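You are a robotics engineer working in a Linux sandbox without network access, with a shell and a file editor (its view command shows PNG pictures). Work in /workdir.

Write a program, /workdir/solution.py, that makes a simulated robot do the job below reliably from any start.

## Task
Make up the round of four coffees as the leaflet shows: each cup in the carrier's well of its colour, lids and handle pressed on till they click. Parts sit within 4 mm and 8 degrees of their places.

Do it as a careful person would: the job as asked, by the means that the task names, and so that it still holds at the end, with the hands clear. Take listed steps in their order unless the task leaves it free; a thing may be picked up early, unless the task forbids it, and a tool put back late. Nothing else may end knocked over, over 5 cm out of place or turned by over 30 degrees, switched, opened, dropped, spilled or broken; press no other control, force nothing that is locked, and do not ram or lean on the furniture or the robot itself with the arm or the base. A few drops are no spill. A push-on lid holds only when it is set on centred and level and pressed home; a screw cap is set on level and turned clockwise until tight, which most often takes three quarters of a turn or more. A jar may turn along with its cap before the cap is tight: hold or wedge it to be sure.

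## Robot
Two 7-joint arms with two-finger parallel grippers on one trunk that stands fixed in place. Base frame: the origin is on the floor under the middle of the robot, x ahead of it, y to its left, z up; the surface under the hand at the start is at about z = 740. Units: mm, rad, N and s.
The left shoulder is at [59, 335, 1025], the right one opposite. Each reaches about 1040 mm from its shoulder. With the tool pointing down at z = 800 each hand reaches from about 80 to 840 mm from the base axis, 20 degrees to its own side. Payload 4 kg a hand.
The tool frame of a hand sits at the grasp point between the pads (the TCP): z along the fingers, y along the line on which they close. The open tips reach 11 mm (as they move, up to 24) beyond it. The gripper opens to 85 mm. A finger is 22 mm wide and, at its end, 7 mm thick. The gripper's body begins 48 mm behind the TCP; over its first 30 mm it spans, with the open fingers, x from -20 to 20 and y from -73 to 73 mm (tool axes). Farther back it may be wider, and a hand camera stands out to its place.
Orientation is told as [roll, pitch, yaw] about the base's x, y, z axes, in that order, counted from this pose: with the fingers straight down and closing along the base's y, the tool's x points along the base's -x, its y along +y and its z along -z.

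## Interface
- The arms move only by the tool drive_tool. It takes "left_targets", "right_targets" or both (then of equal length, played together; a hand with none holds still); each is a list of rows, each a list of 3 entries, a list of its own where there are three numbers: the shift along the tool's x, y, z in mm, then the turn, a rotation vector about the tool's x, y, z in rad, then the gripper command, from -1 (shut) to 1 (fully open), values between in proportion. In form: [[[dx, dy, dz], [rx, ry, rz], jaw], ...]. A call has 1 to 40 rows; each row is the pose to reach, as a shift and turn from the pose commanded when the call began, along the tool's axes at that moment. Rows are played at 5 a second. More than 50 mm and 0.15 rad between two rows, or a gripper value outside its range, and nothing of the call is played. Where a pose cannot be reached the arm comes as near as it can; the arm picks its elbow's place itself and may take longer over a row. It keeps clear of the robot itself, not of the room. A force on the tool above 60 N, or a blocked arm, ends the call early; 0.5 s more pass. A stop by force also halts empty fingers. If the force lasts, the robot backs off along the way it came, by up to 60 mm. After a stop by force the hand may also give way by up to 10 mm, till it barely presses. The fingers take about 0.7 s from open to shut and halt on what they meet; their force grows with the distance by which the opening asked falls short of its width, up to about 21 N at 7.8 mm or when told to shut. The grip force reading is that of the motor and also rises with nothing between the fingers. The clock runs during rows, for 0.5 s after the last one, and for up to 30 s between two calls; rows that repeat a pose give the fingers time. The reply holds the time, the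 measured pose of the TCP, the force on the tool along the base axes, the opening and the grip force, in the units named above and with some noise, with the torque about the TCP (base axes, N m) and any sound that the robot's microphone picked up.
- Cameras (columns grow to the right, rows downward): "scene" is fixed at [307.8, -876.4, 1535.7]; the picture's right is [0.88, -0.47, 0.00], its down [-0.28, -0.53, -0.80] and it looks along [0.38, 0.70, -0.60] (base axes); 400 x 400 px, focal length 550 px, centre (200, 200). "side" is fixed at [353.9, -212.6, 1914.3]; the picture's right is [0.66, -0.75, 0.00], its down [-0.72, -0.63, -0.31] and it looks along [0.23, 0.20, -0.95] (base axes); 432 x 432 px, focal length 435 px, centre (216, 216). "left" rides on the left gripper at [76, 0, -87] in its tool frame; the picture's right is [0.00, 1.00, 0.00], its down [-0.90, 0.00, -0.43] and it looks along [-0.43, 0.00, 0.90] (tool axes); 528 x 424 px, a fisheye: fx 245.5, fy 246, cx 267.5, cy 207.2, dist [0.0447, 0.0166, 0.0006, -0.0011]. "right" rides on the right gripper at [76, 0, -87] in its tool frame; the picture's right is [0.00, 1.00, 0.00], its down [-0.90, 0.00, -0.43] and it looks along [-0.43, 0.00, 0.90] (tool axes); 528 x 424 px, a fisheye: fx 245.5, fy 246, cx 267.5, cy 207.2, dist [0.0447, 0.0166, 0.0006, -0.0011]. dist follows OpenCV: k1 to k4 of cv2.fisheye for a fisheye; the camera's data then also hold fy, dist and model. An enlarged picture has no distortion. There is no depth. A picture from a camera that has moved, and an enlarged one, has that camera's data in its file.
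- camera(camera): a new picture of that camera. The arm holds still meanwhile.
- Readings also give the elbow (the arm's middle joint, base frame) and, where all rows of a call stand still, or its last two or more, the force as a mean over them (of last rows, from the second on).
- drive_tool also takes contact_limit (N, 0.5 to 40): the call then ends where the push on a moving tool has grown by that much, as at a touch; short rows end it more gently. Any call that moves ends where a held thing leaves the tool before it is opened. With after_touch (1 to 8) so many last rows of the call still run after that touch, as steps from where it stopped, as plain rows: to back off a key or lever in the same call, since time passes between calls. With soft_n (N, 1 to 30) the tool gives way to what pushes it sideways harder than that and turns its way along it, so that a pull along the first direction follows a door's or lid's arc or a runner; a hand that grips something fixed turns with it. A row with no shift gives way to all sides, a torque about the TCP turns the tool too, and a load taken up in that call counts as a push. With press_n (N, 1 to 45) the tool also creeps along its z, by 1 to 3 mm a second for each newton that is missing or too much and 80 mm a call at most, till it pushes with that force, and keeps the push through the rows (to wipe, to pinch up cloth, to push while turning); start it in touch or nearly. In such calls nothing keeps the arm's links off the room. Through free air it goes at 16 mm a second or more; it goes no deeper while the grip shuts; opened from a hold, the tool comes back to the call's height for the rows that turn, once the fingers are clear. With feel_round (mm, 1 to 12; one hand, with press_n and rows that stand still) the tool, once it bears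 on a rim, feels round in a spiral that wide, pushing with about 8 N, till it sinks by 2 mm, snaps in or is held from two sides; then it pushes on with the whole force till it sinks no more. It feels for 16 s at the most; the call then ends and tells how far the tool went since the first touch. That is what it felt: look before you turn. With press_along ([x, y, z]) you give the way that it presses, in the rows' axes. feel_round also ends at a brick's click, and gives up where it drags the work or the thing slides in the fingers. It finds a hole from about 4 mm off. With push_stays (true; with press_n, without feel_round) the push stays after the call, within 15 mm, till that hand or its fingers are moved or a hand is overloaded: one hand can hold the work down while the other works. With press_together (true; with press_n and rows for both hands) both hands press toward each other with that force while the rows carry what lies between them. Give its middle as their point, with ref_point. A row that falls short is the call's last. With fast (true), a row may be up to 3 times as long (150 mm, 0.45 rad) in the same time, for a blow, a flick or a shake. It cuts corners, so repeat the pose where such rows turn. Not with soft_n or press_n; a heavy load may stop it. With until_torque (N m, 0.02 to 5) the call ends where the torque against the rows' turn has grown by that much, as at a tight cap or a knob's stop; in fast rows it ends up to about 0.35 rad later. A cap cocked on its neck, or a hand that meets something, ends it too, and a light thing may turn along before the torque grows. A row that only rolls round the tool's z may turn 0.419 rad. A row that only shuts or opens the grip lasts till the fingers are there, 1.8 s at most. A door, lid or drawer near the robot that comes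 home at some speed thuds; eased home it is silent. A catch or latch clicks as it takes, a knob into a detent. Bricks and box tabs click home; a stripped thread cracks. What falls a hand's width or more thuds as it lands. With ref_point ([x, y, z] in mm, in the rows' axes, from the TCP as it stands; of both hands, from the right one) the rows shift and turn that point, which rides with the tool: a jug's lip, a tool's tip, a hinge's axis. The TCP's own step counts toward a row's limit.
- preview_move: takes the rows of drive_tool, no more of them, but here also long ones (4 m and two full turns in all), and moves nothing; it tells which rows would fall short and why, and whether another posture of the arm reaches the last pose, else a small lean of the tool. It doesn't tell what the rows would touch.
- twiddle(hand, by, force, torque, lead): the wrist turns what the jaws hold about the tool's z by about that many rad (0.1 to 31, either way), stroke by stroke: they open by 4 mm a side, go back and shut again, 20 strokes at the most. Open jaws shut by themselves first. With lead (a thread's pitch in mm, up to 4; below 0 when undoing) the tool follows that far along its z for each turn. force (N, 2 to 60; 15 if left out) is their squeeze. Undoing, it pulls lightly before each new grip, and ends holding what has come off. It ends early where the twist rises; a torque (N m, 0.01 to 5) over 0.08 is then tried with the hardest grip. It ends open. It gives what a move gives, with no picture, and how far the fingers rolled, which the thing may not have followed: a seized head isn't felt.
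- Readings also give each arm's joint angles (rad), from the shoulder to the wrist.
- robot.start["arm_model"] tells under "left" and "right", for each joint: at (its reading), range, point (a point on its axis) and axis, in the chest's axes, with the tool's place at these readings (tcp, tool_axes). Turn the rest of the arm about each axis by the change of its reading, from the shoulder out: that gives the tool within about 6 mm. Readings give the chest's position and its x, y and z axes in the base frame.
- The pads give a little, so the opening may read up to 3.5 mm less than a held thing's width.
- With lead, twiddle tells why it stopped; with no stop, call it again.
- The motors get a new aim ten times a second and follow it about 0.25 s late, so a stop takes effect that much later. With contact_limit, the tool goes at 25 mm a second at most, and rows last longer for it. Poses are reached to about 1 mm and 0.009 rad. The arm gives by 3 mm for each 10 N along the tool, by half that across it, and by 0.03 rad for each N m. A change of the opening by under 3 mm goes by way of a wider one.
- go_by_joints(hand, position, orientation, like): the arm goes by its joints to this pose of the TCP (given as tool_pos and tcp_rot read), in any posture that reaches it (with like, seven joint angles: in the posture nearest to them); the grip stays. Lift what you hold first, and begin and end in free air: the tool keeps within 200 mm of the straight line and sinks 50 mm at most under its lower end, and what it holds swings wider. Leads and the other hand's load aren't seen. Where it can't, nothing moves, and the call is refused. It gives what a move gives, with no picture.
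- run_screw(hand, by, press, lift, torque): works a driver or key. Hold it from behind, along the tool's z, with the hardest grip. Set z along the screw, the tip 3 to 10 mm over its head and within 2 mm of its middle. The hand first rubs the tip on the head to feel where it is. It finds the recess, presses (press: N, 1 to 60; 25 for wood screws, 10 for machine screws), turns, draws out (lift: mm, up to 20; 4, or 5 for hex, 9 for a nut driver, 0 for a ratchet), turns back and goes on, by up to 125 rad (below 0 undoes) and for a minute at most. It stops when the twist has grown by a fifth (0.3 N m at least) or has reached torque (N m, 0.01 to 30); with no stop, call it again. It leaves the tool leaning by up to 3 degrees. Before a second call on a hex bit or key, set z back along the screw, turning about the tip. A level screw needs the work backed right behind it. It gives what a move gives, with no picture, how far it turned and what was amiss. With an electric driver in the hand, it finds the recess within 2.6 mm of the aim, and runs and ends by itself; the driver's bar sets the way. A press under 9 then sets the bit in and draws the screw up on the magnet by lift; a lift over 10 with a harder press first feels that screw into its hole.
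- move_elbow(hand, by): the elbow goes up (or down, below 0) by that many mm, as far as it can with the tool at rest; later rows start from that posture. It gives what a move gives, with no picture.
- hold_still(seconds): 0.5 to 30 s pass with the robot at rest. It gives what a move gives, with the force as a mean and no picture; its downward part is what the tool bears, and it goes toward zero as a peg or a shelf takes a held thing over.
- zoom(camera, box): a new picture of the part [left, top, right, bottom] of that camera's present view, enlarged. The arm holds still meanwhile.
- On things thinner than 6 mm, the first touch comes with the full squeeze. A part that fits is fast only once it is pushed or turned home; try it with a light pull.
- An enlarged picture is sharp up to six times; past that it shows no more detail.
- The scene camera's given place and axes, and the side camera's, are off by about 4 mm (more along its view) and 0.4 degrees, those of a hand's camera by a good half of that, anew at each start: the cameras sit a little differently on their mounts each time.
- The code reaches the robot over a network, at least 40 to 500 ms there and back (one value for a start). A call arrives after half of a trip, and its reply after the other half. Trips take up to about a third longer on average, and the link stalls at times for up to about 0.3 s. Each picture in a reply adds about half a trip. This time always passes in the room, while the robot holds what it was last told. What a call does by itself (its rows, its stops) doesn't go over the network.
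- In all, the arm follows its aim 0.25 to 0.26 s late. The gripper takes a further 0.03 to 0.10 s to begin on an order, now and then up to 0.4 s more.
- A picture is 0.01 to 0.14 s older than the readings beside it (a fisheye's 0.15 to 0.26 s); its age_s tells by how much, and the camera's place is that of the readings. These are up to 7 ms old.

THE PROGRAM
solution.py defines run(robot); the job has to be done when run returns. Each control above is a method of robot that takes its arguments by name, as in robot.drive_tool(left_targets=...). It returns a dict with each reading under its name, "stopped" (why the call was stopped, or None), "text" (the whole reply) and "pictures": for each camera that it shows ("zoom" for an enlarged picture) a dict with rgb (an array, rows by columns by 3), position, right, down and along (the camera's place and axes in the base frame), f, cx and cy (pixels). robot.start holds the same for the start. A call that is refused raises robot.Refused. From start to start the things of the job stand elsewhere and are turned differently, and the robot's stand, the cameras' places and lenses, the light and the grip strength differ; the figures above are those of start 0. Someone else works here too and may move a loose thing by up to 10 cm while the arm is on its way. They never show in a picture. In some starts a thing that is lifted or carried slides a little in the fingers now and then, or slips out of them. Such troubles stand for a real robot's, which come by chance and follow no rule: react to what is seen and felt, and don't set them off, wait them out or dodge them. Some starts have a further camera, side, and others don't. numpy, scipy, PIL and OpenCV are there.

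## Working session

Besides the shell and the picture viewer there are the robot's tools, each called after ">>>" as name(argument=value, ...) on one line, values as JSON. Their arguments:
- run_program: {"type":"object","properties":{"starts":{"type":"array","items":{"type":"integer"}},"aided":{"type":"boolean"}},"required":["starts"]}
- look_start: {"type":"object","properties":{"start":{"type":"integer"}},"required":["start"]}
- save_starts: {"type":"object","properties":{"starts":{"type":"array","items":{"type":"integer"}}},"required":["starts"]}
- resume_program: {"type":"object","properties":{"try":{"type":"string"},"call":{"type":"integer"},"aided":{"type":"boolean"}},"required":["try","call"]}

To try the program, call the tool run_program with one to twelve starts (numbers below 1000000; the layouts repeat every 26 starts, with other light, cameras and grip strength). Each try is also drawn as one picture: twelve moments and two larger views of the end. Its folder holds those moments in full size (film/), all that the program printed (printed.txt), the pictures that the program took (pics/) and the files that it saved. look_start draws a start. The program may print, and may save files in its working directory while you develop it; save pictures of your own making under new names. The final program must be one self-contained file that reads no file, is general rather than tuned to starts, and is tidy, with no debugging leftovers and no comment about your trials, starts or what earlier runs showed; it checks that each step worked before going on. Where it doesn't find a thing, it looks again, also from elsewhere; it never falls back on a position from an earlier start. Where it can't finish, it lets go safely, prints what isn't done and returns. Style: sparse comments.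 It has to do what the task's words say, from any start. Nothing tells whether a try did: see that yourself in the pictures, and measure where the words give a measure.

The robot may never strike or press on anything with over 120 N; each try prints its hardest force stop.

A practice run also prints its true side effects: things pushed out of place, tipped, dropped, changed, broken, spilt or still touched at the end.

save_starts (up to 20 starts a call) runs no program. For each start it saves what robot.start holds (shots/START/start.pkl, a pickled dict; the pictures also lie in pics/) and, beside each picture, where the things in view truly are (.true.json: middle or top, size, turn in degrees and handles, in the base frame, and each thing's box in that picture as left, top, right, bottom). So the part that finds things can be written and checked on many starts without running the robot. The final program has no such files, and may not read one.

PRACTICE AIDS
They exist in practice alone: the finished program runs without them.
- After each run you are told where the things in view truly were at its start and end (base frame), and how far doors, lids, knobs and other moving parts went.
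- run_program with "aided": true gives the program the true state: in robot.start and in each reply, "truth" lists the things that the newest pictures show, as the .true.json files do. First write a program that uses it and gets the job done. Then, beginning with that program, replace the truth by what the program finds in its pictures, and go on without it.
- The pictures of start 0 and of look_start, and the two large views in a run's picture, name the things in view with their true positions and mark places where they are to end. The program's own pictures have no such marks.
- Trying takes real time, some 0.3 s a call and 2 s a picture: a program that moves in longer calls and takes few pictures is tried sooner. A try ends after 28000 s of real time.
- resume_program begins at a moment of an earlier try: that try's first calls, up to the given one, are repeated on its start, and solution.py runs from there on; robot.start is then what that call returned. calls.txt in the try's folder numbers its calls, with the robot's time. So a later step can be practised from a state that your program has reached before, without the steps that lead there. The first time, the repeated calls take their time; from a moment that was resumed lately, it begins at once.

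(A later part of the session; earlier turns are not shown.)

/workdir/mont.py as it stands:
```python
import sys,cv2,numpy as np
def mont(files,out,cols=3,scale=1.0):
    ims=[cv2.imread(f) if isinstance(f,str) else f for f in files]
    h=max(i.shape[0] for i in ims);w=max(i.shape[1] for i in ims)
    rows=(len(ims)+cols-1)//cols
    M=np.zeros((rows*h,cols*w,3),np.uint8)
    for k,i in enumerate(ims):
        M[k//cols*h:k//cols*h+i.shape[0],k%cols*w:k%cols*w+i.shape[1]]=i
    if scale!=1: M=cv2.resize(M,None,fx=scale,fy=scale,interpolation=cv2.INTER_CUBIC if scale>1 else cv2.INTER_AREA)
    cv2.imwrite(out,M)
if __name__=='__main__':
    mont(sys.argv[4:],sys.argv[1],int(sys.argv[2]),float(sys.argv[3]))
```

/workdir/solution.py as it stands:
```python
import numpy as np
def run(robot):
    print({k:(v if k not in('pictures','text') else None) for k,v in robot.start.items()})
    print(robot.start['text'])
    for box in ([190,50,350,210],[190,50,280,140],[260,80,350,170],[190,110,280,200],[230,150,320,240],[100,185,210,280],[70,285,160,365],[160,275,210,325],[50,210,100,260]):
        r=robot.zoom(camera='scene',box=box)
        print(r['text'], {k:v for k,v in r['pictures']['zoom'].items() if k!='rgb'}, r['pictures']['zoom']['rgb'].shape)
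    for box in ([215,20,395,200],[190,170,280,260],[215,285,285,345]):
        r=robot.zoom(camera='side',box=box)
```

View /workdir/tmp/a.png

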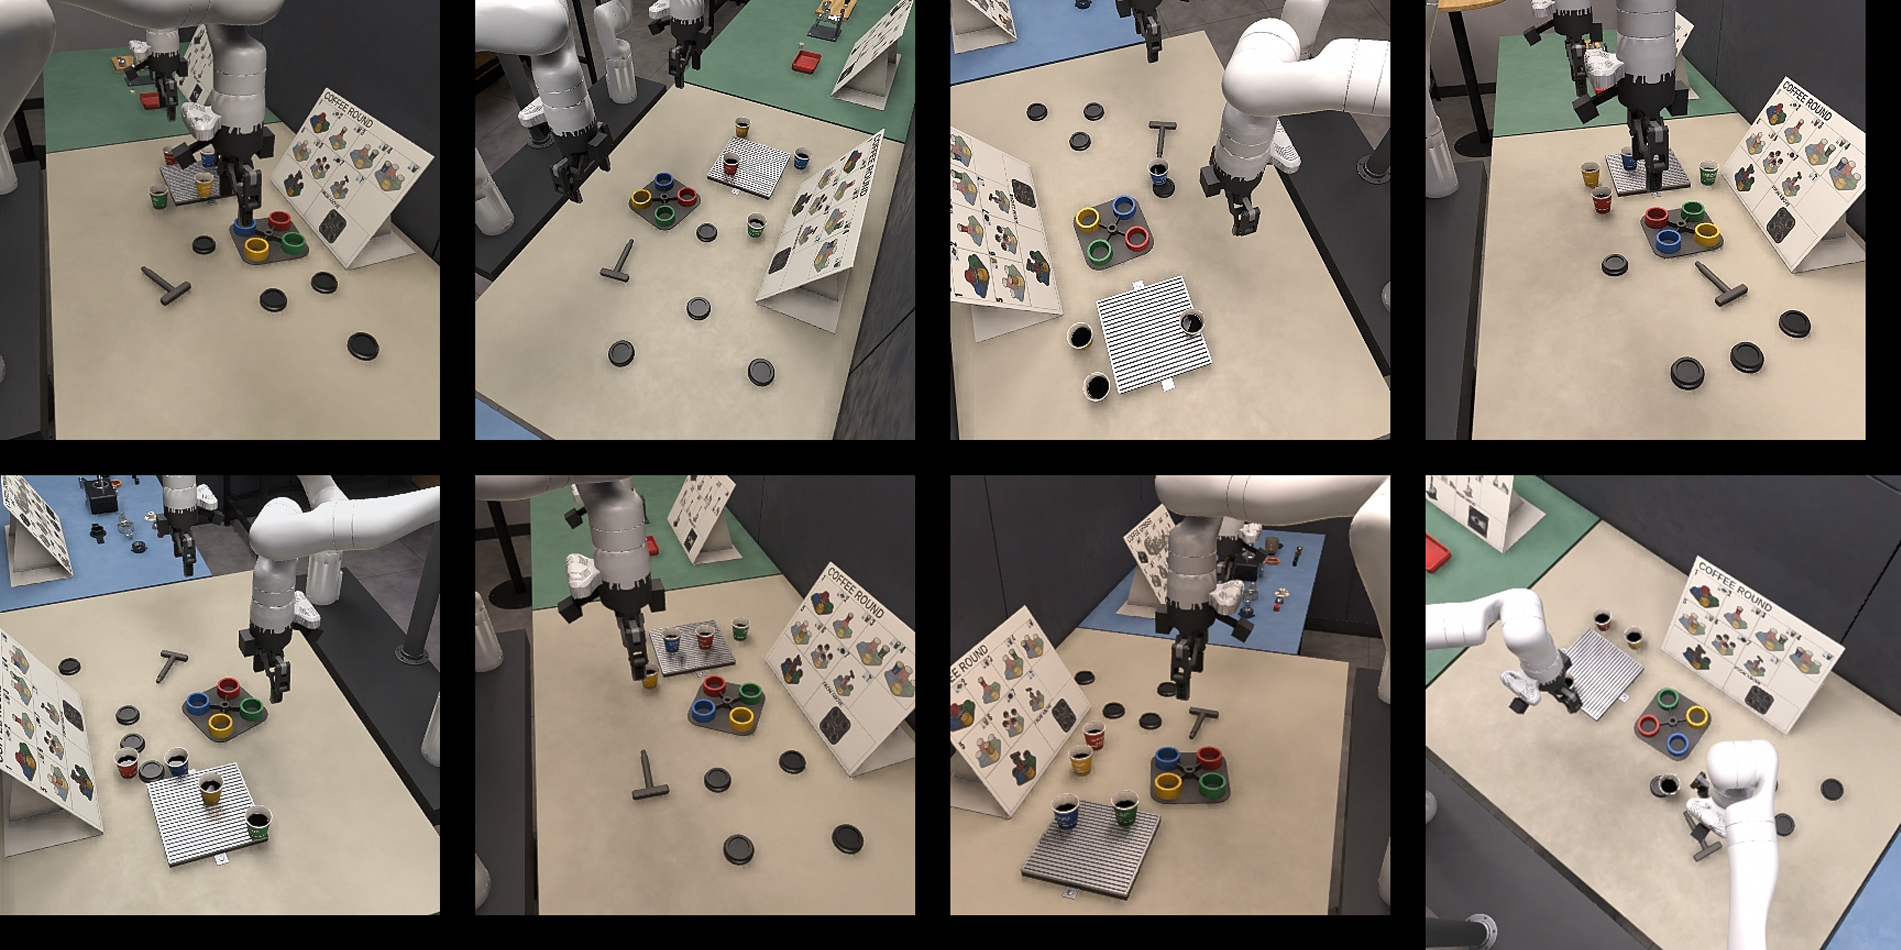

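View /workdir/tmp/b.png

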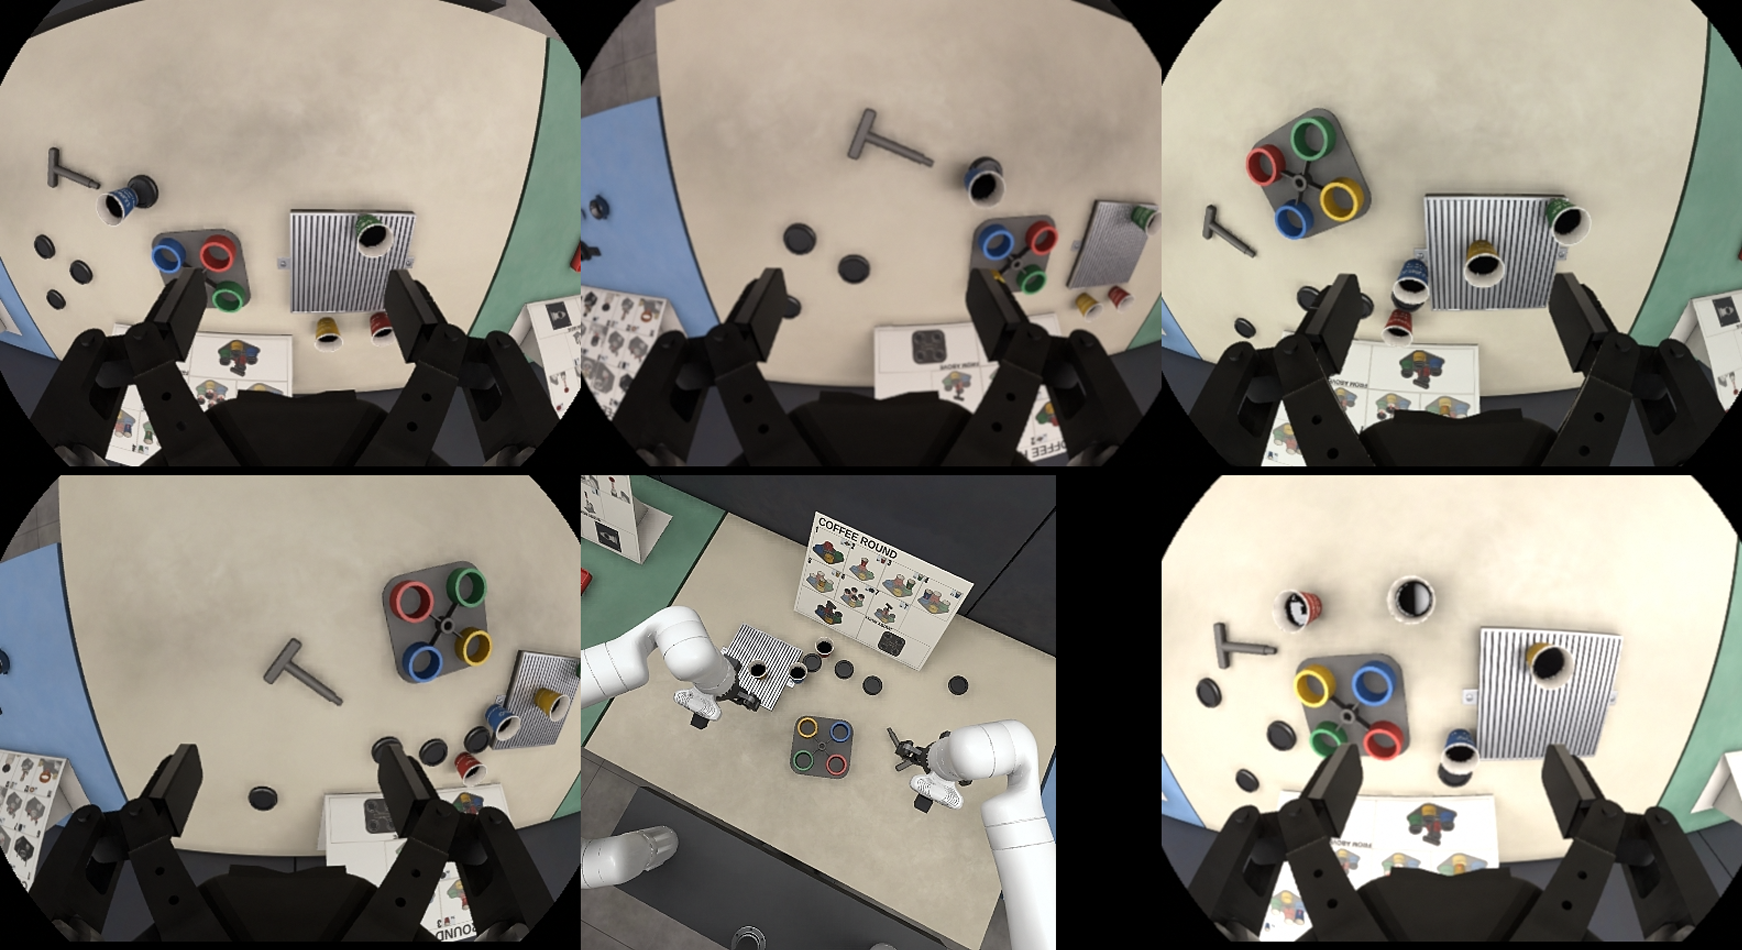

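```bash
cd /workdir; mkdir -p dev; cat > dev/base.py <<'E'
import numpy as np, cv2, pickle
from scipy.spatial.transform import Rotation as Rot
DOWN=np.diag([-1.,1.,-1.])
def rot_of(rpy): return Rot.from_euler('xyz',rpy).as_matrix()@DOWN
def aim(yaw=0,tilt=0):
    "tilt>0: fingers point outward (away from the camera side)"
    return Rot.from_euler('yz',[-tilt,yaw]).as_matrix()@DOWN
class B:
    def __init__(s,robot):
        s.r=robot; s.last=robot.start; s.jaw={'left':1.,'right':1.}; s.log=[]
    def pose(s,h): return np.array(s.last[h+'_tool_pos']),rot_of(s.last[h+'_tcp_rot'])
    def call(s,name,**k):
        r=getattr(s.r,name)(**k)
        if 'left_tool_pos' in r: s.last=r
        return r
    def go(s,h,p=None,R=None,jaw=None,step=45,ang=.13,hold=1,**k):
        p0,R0=s.pose(h)
        p=p0 if p is None else np.array(p,float); R=R0 if R is None else R
        if jaw is not None: s.jaw[h]=jaw
        d=R0.T@(p-p0); w=Rot.from_matrix(R0.T@R).as_rotvec()
        n=int(max(1,np.ceil(np.linalg.norm(d)/step),np.ceil(np.linalg.norm(w)/ang)))
        rows=[[list(map(float,d*t)),list(map(float,w*t)),s.jaw[h]] for t in list(np.arange(1,n+1)/n)+[1]*hold]
        r=s.call('drive_tool',**{h+'_targets':rows},**k)
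        q,Q=s.pose(h)
        print(h,'go',np.round(p,1),'err',np.round(q-p,1),np.round(Rot.from_matrix(Q@R.T).as_rotvec(),4),'F',r[h+'_ft_force'],'open',r[h+'_opening'],r[h+'_grip_force'],r['stopped'],list(r['pictures']),r['clock'])
        return r
    def pic(s,cam,box=None,tag=''):
        r=s.call('camera',camera=cam) if box is None else s.call('zoom',camera=cam,box=box)
        p=r['pictures'][cam if box is None else 'zoom']
        s.log.append(dict(tag=tag,cam=cam,pic=p,state={k:v for k,v in s.last.items() if k not in('pictures','arm_model')},truth=r.get('truth')))
        return p
    def save(s): pickle.dump(s.log,open('log.pkl','wb'))
E
cat dev/base.py > solution.py; cat >> solution.py <<'E'
def run(robot):
    b=B(robot)
    r=b.go('left',[560,60,1000],aim(0,0)); print(r['text'])
    r=robot.camera(camera='left'); print(r.keys(), r['text'])
    r=robot.preview_move(left_targets=[[[-400,0,200],[0,0,0],1]]); print(r.keys(),r['text'])
    # leaflet
    b.go('left',[700,30,960],aim(0,0.6))
    b.pic('left',tag='leaf')
    b.pic('left',[150,60,400,310],tag='leafz')
    # carrier
    b.go('left',[690,1,900],aim(0,0))
    b.pic('left',tag='car'); b.pic('left',[147,60,387,300],tag='carz')
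    b.pic('scene',[60,20,260,220],tag='hand')
    b.go('left',[640,40,900],aim(-1.5,0))
    b.pic('left',tag='car'); b.pic('left',[147,60,387,300],tag='carz')
    b.pic('scene',[40,20,240,220],tag='hand')
    b.go('left',[501,34,860],aim(0,0))
    b.pic('left',tag='cup'); b.pic('left',[187,120,347,280],tag='cupz')
    b.go('left',[496,220,1000],aim(0,0))
    b.go('right',[500,-250,950],aim(0,0))
    b.go('right',[500,-196,860],aim(0,0))
    b.pic('right',tag='handle'); b.pic('right',[147,60,387,300],tag='handlez')
    b.go('right',[638,-220,820],aim(0,0))
    b.pic('right',tag='lid'); b.pic('right',[187,120,347,280],tag='lidz')
    b.pic('scene',[90,130,290,330],tag='hand')
    b.go('right',[638,-220,820],aim(1.1,0),jaw=0.3)
    b.pic('scene',[90,130,290,330],tag='hand')
    b.pic('right',tag='lid')
    b.go('right',[638,-220,820],aim(-0.5,0),jaw=-1,hold=4)
    b.pic('scene',[90,130,290,330],tag='hand')
    b.pic('right',tag='lid')
    b.save()
E
```

```text
(no output)
```

>>> run_program(starts=[0], aided=true)

```text
start 0: the program ran to its end; ended at 30 s after 32 calls; force stops 0; side effects: none; picture: runs/003_start0/film.png
truly, at the start (base frame, mm): cup carrier middle [672.0, 1.0, 755.0], turned -91.0 degrees; red espresso cup middle [800.0, 215.0, 767.0], turned -83.0 degrees; green espresso cup middle [601.0, 141.0, 767.0], turned -72.0 degrees; blue espresso cup middle [501.0, 34.0, 767.0], turned 42.0 degrees; yellow espresso cup middle [635.0, 320.0, 785.0], turned 62.0 degrees; espresso lid middle [772.0, -179.0, 748.0], turned -179.0 degrees; espresso lid middle [638.0, -220.0, 748.0], turned -32.0 degrees; espresso lid middle [748.0, -403.0, 748.0], turned -131.0 degrees; espresso lid middle [915.0, -269.0, 748.0], turned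 106.0 degrees; carrier handle middle [488.0, -196.0, 748.0], turned 17.0 degrees
truly, at the end (base frame, mm): cup carrier middle [672.0, 1.0, 755.0], turned -91.0 degrees; red espresso cup middle [800.0, 215.0, 767.0], turned -83.0 degrees; green espresso cup middle [601.0, 141.0, 767.0], turned -72.0 degrees; blue espresso cup middle [501.0, 34.0, 767.0], turned 42.0 degrees; yellow espresso cup middle [635.0, 320.0, 785.0], turned 62.0 degrees; espresso lid middle [772.0, -179.0, 748.0], turned -179.0 degrees; espresso lid middle [638.0, -220.0, 748.0], turned -32.0 degrees; espresso lid middle [748.0, -403.0, 748.0], turned -131.0 degrees; espresso lid middle [915.0, -269.0, 748.0], turned 106.0 degrees; carrier handle middle [488.0, -196.0, 748.0], turned 17.0 degrees; leaflet middle [959.0, 25.0, 873.0], turned -92.0 degrees
left go [ 560.   60. 1000.] err [ 2.3  0.3 -0.7] [0. 0. 0.] F [0.8, 0.4, 0.0] open 85.0 0.1 None [] 1.6
clock: 1.6
left_tool_pos: [562.3, 60.3, 999.3]
left_tcp_rot: [0.0, 0.0, 0.0]
left_ft_force: [0.8, 0.4, 0.0]
left_moment: [-0.01, -0.01, -0.01]
left_opening: 85.0
left_grip_force: 0.1
left_joint angles: [0.215, 0.742, -0.62, 1.04, 0.405, 1.471, 2.398]
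left_elbow: [337.4, 275.7, 1337.8]
right_tool_pos: [310.2, -571.9, 1080.4]
right_tcp_rot: [0.0, 0.0, 0.0]
right_ft_force: [0.9, -0.2, -0.4]
right_moment: [0.01, -0.03, -0.01]
right_opening: 85.5
right_grip_force: 0.0
right_joint angles: [-0.717, 0.089, 0.061, 1.655, -0.005, 1.398, -2.361]
right_elbow: [84.2, -361.1, 1442.7]
left joints allow a turn about the tool's z of: [0.873, -6.109]
chest position: [-0.1, 0.1, 1025.0]
chest axes: [[1.0, -0.0001, 0.0], [0.0001, 1.0, 0.0], [0.0, 0.0, 1.0]]
dict_keys(['stopped', 'text', 'taken', 'truth', 'pictures']) taken
dict_keys(['stopped', 'text', 'left hand would fall short', 'truth', 'pictures']) left hand would fall short: row 1 (row 1: joint 4 at its end (1 is at the shoulder); short by 275.0 mm and 0.0 rad; no clear posture reaches the last pose from here)
left go [700.  30. 960.] err [-1.8 -2.7  1.4] [0.0016 0.001  0.0051] F [0.6, 0.1, 0.4] open 85.0 0.1 None [] 3.8
left go [690.   1. 900.] err [ 0.4  1.3 -2. ] [-0.002 -0.002 -0.004] F [0.1, 0.1, -0.1] open 85.0 0.0 None [] 6.3
left go [640.  40. 900.] err [ 24.2 -17.   -0.6] [ 4.60e-03 -1.00e-04  7.46e-01] F [-0.1, 0.4, -0.7] open 85.0 0.0 None [] 9.9
left go [501.  34. 860.] err [-0.9  1.2  0.3] [-0.005 -0.005 -0.005] F [-0.2, -0.2, -0.5] open 85.0 0.1 None [] 12.6
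left go [ 496.  220. 1000.] err [ 0.3 -1.3  2.1] [-0.004 -0.     0.002] F [0.2, 0.1, -0.9] open 85.0 0.0 None [] 15.0
right go [ 500. -250.  950.] err [ 1.2 -0.1 -3. ] [-0.002  0.     0.   ] F [0.9, -0.2, 0.8] open 85.5 0.0 None [] 18.0
right go [ 500. -196.  860.] err [-1.4 -1.5  3. ] [-0.002  0.     0.   ] F [0.5, 0.5, 0.3] open 85.5 0.0 None [] 19.4
right go [ 638. -220.  820.] err [ 1.1  1.2 -1.3] [ 0.005  0.002 -0.   ] F [-0.8, 0.1, 0.4] open 85.5 0.0 None [] 21.5
right go [ 638. -220.  820.] err [-0.9  0.6  2.2] [ 0.0018 -0.0009  0.005 ] F [0.3, 0.5, -0.8] open 55.2 0.0 None [] 24.6
right go [ 638. -220.  820.] err [-1.9  1.1 -1.2] [ 0.0004 -0.0036  0.022 ] F [-0.3, 1.0, 0.1] open 0.0 17.4 None [] 29.4
```

```bash
cd /workdir; P=runs/003_start0/pics; ls $P runs/003_start0; cat runs/003_start0/calls.txt | cut -c1-200 | head -20; python3 - <<'E'
import pickle,cv2,sys
sys.path.insert(0,'/workdir')
from mont import mont
L=pickle.load(open('/workdir/runs/003_start0/log.pkl','rb'))
for i,l in enumerate(L): print(i,l['tag'],l['cam'],l['pic']['rgb'].shape,{k:v for k,v in l['pic'].items() if k in('f','cx','cy','fy','model','age_s')})
mont([l['pic']['rgb'][...,::-1] for l in L if l['tag']=='hand'],'/workdir/tmp/a.png',3,1.4)
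mont([l['pic']['rgb'][...,::-1] for l in L if l['tag']!='hand'],'/workdir/tmp/b.png',4,0.95)
E
```

```text
runs/003_start0:
calls.txt
film
film.png
log.pkl
pics
printed.txt
solution.py

runs/003_start0/pics:
000_left.json
000_left.png
000_right.json
000_right.png
000_scene.json
000_scene.png
000_side.json
000_side.png
002_left.json
002_left.png
005_left.json
005_left.png
006_zoom.json
006_zoom.png
009_left.json
009_left.png
010_zoom.json
010_zoom.png
011_zoom.json
011_zoom.png
013_left.json
013_left.png
014_zoom.json
014_zoom.png
015_zoom.json
015_zoom.png
018_left.json
018_left.png
019_zoom.json
019_zoom.png
024_right.json
024_right.png
025_zoom.json
025_zoom.png
027_right.json
027_right.png
028_zoom.json
028_zoom.png
029_zoom.json
029_zoom.png
032_zoom.json
032_zoom.png
033_right.json
033_right.png
035_zoom.json
035_zoom.png
036_right.json
036_right.png
1 1.6 s drive_tool
2 1.8 s camera
3 1.9 s preview_move
4 3.8 s drive_tool
5 3.9 s camera
6 4.0 s zoom
7 6.3 s drive_tool
8 6.4 s camera
9 6.6 s zoom
10 6.8 s zoom
11 9.9 s drive_tool
12 10.1 s camera
13 10.2 s zoom
14 10.4 s zoom
15 12.6 s drive_tool
16 12.7 s camera
17 12.9 s zoom
18 15.0 s drive_tool
19 18.0 s drive_tool
20 19.4 s drive_tool
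0 leaf left (424, 528, 3) {'f': 245.5, 'cx': 267.5, 'cy': 207.2, 'fy': 246.0, 'model': 'fisheye', 'age_s': 0.175}
1 leafz left (528, 528, 3) {'f': 426.8, 'cx': 245.2, 'cy': 317.6, 'age_s': 0.179}
2 car left (424, 528, 3) {'f': 245.5, 'cx': 267.5, 'cy': 207.2, 'fy': 246.0, 'model': 'fisheye', 'age_s': 0.182}
3 carz left (528, 528, 3) {'f': 448.3, 'cx': 265.0, 'cy': 330.7, 'age_s': 0.186}
4 hand scene (400, 400, 3) {'f': 1099.0, 'cx': 280.0, 'cy': 360.0, 'age_s': 0.1}
5 car left (424, 528, 3) {'f': 245.5, 'cx': 267.5, 'cy': 207.2, 'fy': 246.0, 'model': 'fisheye', 'age_s': 0.189}
6 carz left (528, 528, 3) {'f': 448.3, 'cx': 265.0, 'cy': 330.7, 'age_s': 0.17}
7 hand scene (400, 400, 3) {'f': 1099.0, 'cx': 320.0, 'cy': 360.0, 'age_s': 0.098}
8 cup left (424, 528, 3) {'f': 245.5, 'cx': 267.5, 'cy': 207.2, 'fy': 246.0, 'model': 'fisheye', 'age_s': 0.17}
9 cupz left (528, 528, 3) {'f': 756.5, 'cx': 265.7, 'cy': 289.0, 'age_s': 0.184}
10 handle right (424, 528, 3) {'f': 245.5, 'cx': 267.5, 'cy': 207.2, 'fy': 246.0, 'model': 'fisheye', 'age_s': 0.182}
11 handlez right (528, 528, 3) {'f': 448.3, 'cx': 265.0, 'cy': 330.7, 'age_s': 0.196}
12 lid right (424, 528, 3) {'f': 245.5, 'cx': 267.5, 'cy': 207.2, 'fy': 246.0, 'model': 'fisheye', 'age_s': 0.204}
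13 lidz right (528, 528, 3) {'f': 756.5, 'cx': 265.7, 'cy': 289.0, 'age_s': 0.174}
14 hand scene (400, 400, 3) {'f': 1099.0, 'cx': 220.0, 'cy': 140.0, 'age_s': 0.043}
15 hand scene (400, 400, 3) {'f': 1099.0, 'cx': 220.0, 'cy': 140.0, 'age_s': 0.044}
16 lid right (424, 528, 3) {'f': 245.5, 'cx': 267.5, 'cy': 207.2, 'fy': 246.0, 'model': 'fisheye', 'age_s': 0.186}
17 hand scene (400, 400, 3) {'f': 1099.0, 'cx': 220.0, 'cy': 140.0, 'age_s': 0.099}
18 lid right (424, 528, 3) {'f': 245.5, 'cx': 267.5, 'cy': 207.2, 'fy': 246.0, 'model': 'fisheye', 'age_s': 0.185}
```

View /workdir/tmp/a.png

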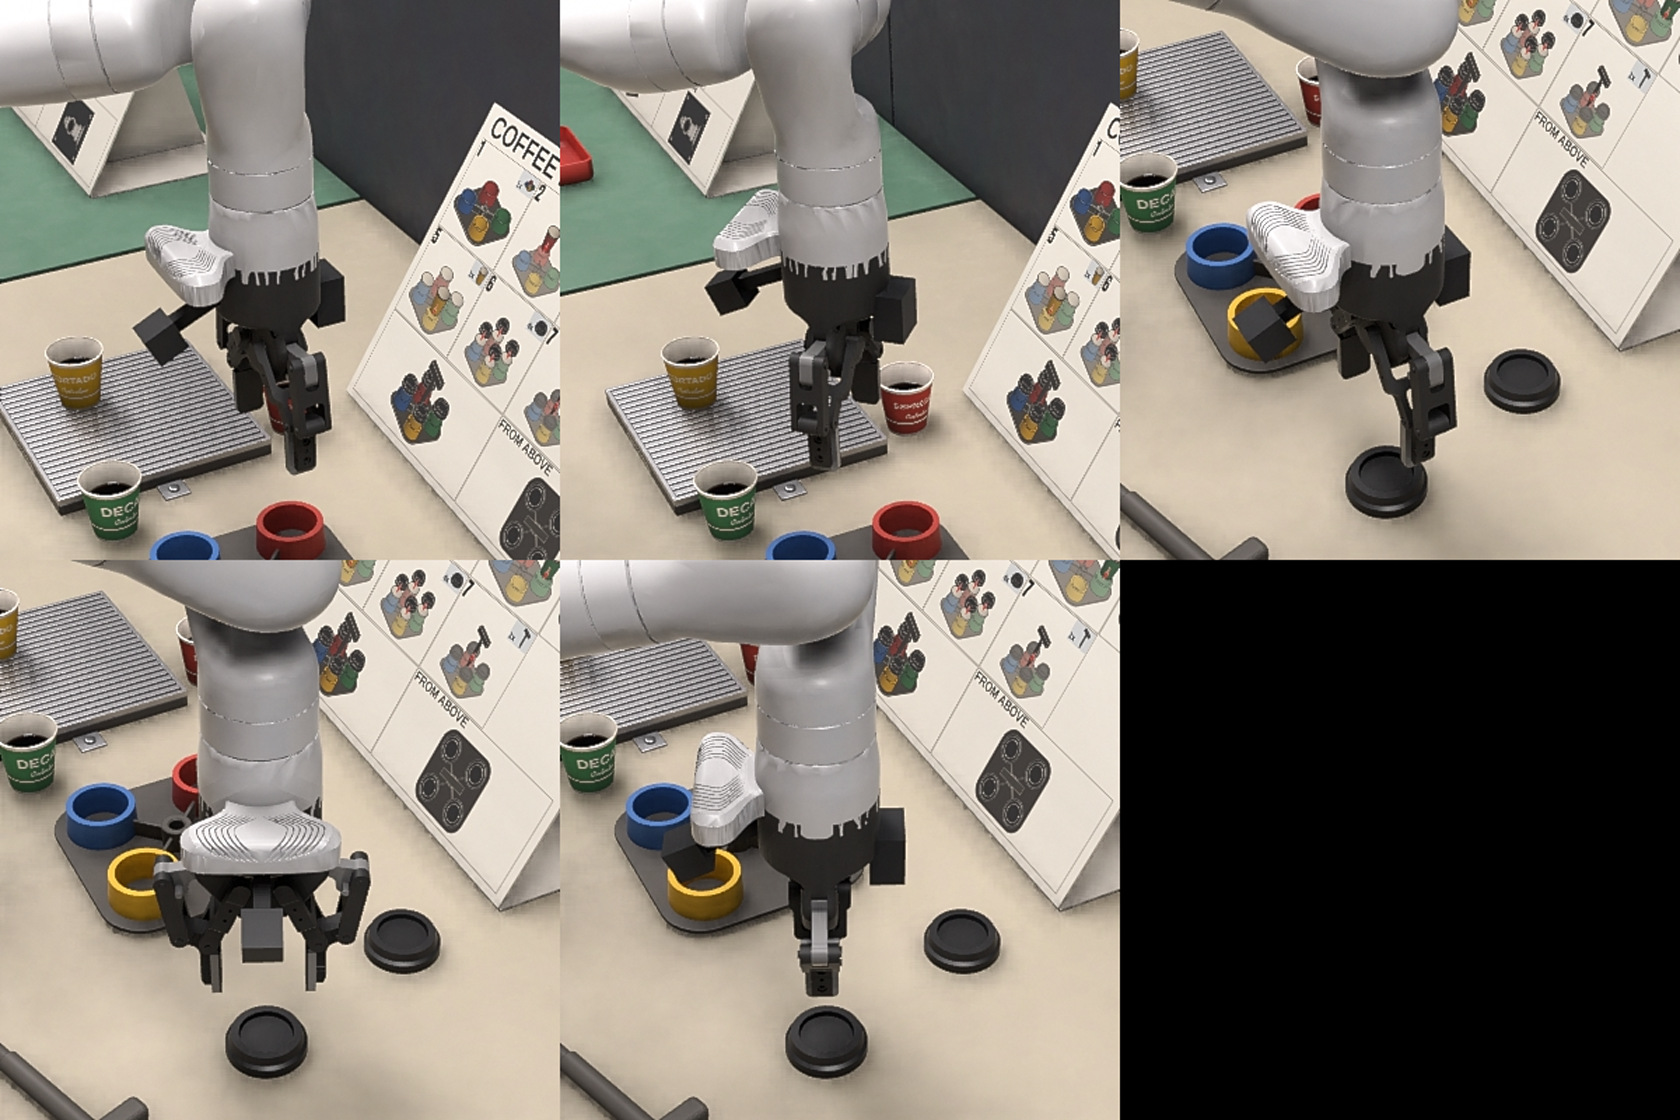

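View /workdir/tmp/b.png

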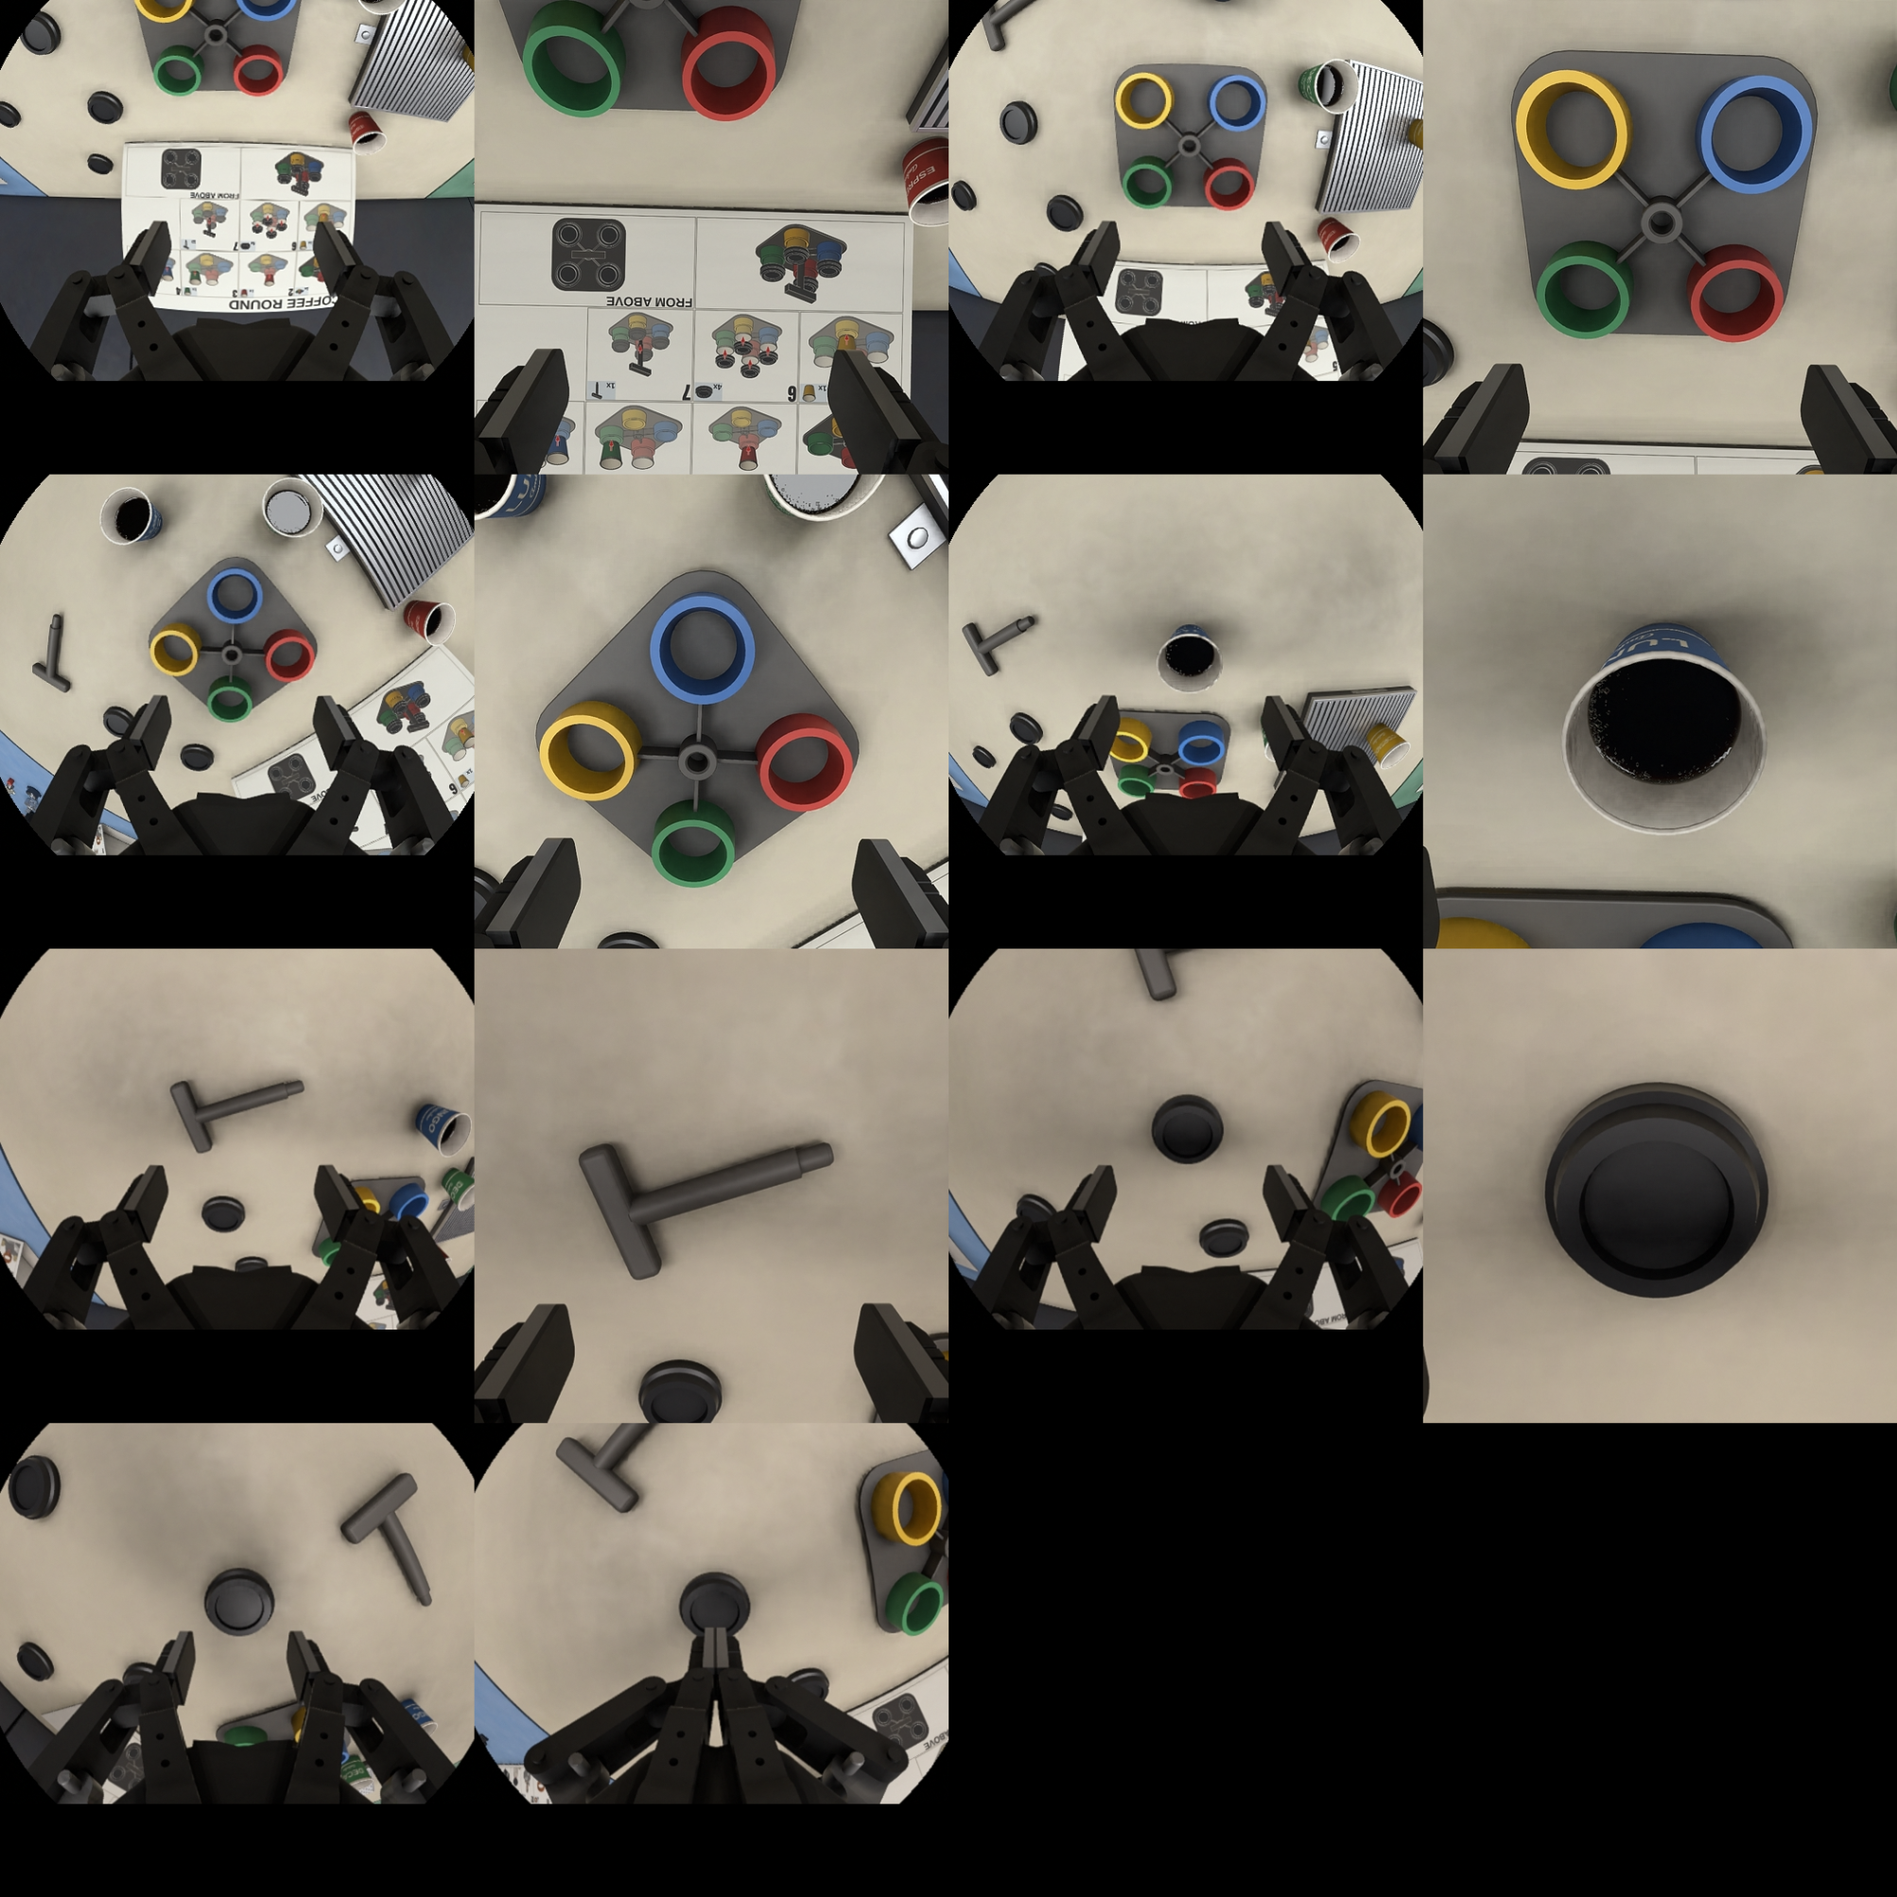

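```bash
cd /workdir; cat > dev/cam.py <<'E'
import numpy as np, cv2
def project(p,P):
    P=np.asarray(P,float); d=P-p['position']
    x,y,z=d@p['right'],d@p['down'],d@p['along']
    if p.get('model')=='fisheye':
        r=np.hypot(x,y)+1e-9; t=np.arctan2(r,z); k=p['dist']
        td=t*(1+k[0]*t**2+k[1]*t**4+k[2]*t**6+k[3]*t**8)
        return np.stack([p['cx']+p['f']*td*x/r,p['cy']+p['fy']*td*y/r],-1)
    return np.stack([p['cx']+p['f']*x/z,p['cy']+p['f']*y/z],-1)
def rect(p,c,half,res,z=None,ex=(0,-1,0),ey=(-1,0,0),off=-0.5):
    g=np.arange(-half,half+1e-6,res); U,V=np.meshgrid(g,g)
    P=np.array(c,float)+U[...,None]*np.array(ex)+V[...,None]*np.array(ey)
    uv=(project(p,P)+off).astype(np.float32)
    return cv2.remap(p['rgb'],uv[...,0],uv[...,1],cv2.INTER_CUBIC)
def grid(im,half,res,step=10):
    im=im.copy()
    for v in np.arange(-(half//step)*step,half+1,step):
        i=int(round((v+half)/res))
        if 0<=i<im.shape[0]:
            im[i,::4]=(0,255,255) if v==0 else (255,0,255); im[::4,i]=(0,255,255) if v==0 else (255,0,255)
    return im
E
python3 - <<'E'
import pickle,cv2,sys,numpy as np
sys.path[:0]=['/workdir','/workdir/dev']
from mont import mont
from cam import *
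L=pickle.load(open('/workdir/runs/003_start0/log.pkl','rb'))
a=cv2.resize(L[1]['pic']['rgb'][230:440,60:430][::-1,::-1],None,fx=2.16,fy=2.16,interpolation=cv2.INTER_CUBIC)
ims=[a,grid(rect(L[3]['pic'],[672,1,771],100,.25),100,.25),grid(rect(L[11]['pic'],[488,-196,748],80,.2),80,.2),grid(rect(L[13]['pic'],[638,-220,756],40,.1),40,.1)]
mont([i[...,::-1] for i in ims],'/workdir/tmp/a.png',2,1)
E
```

```text
(no output)
```

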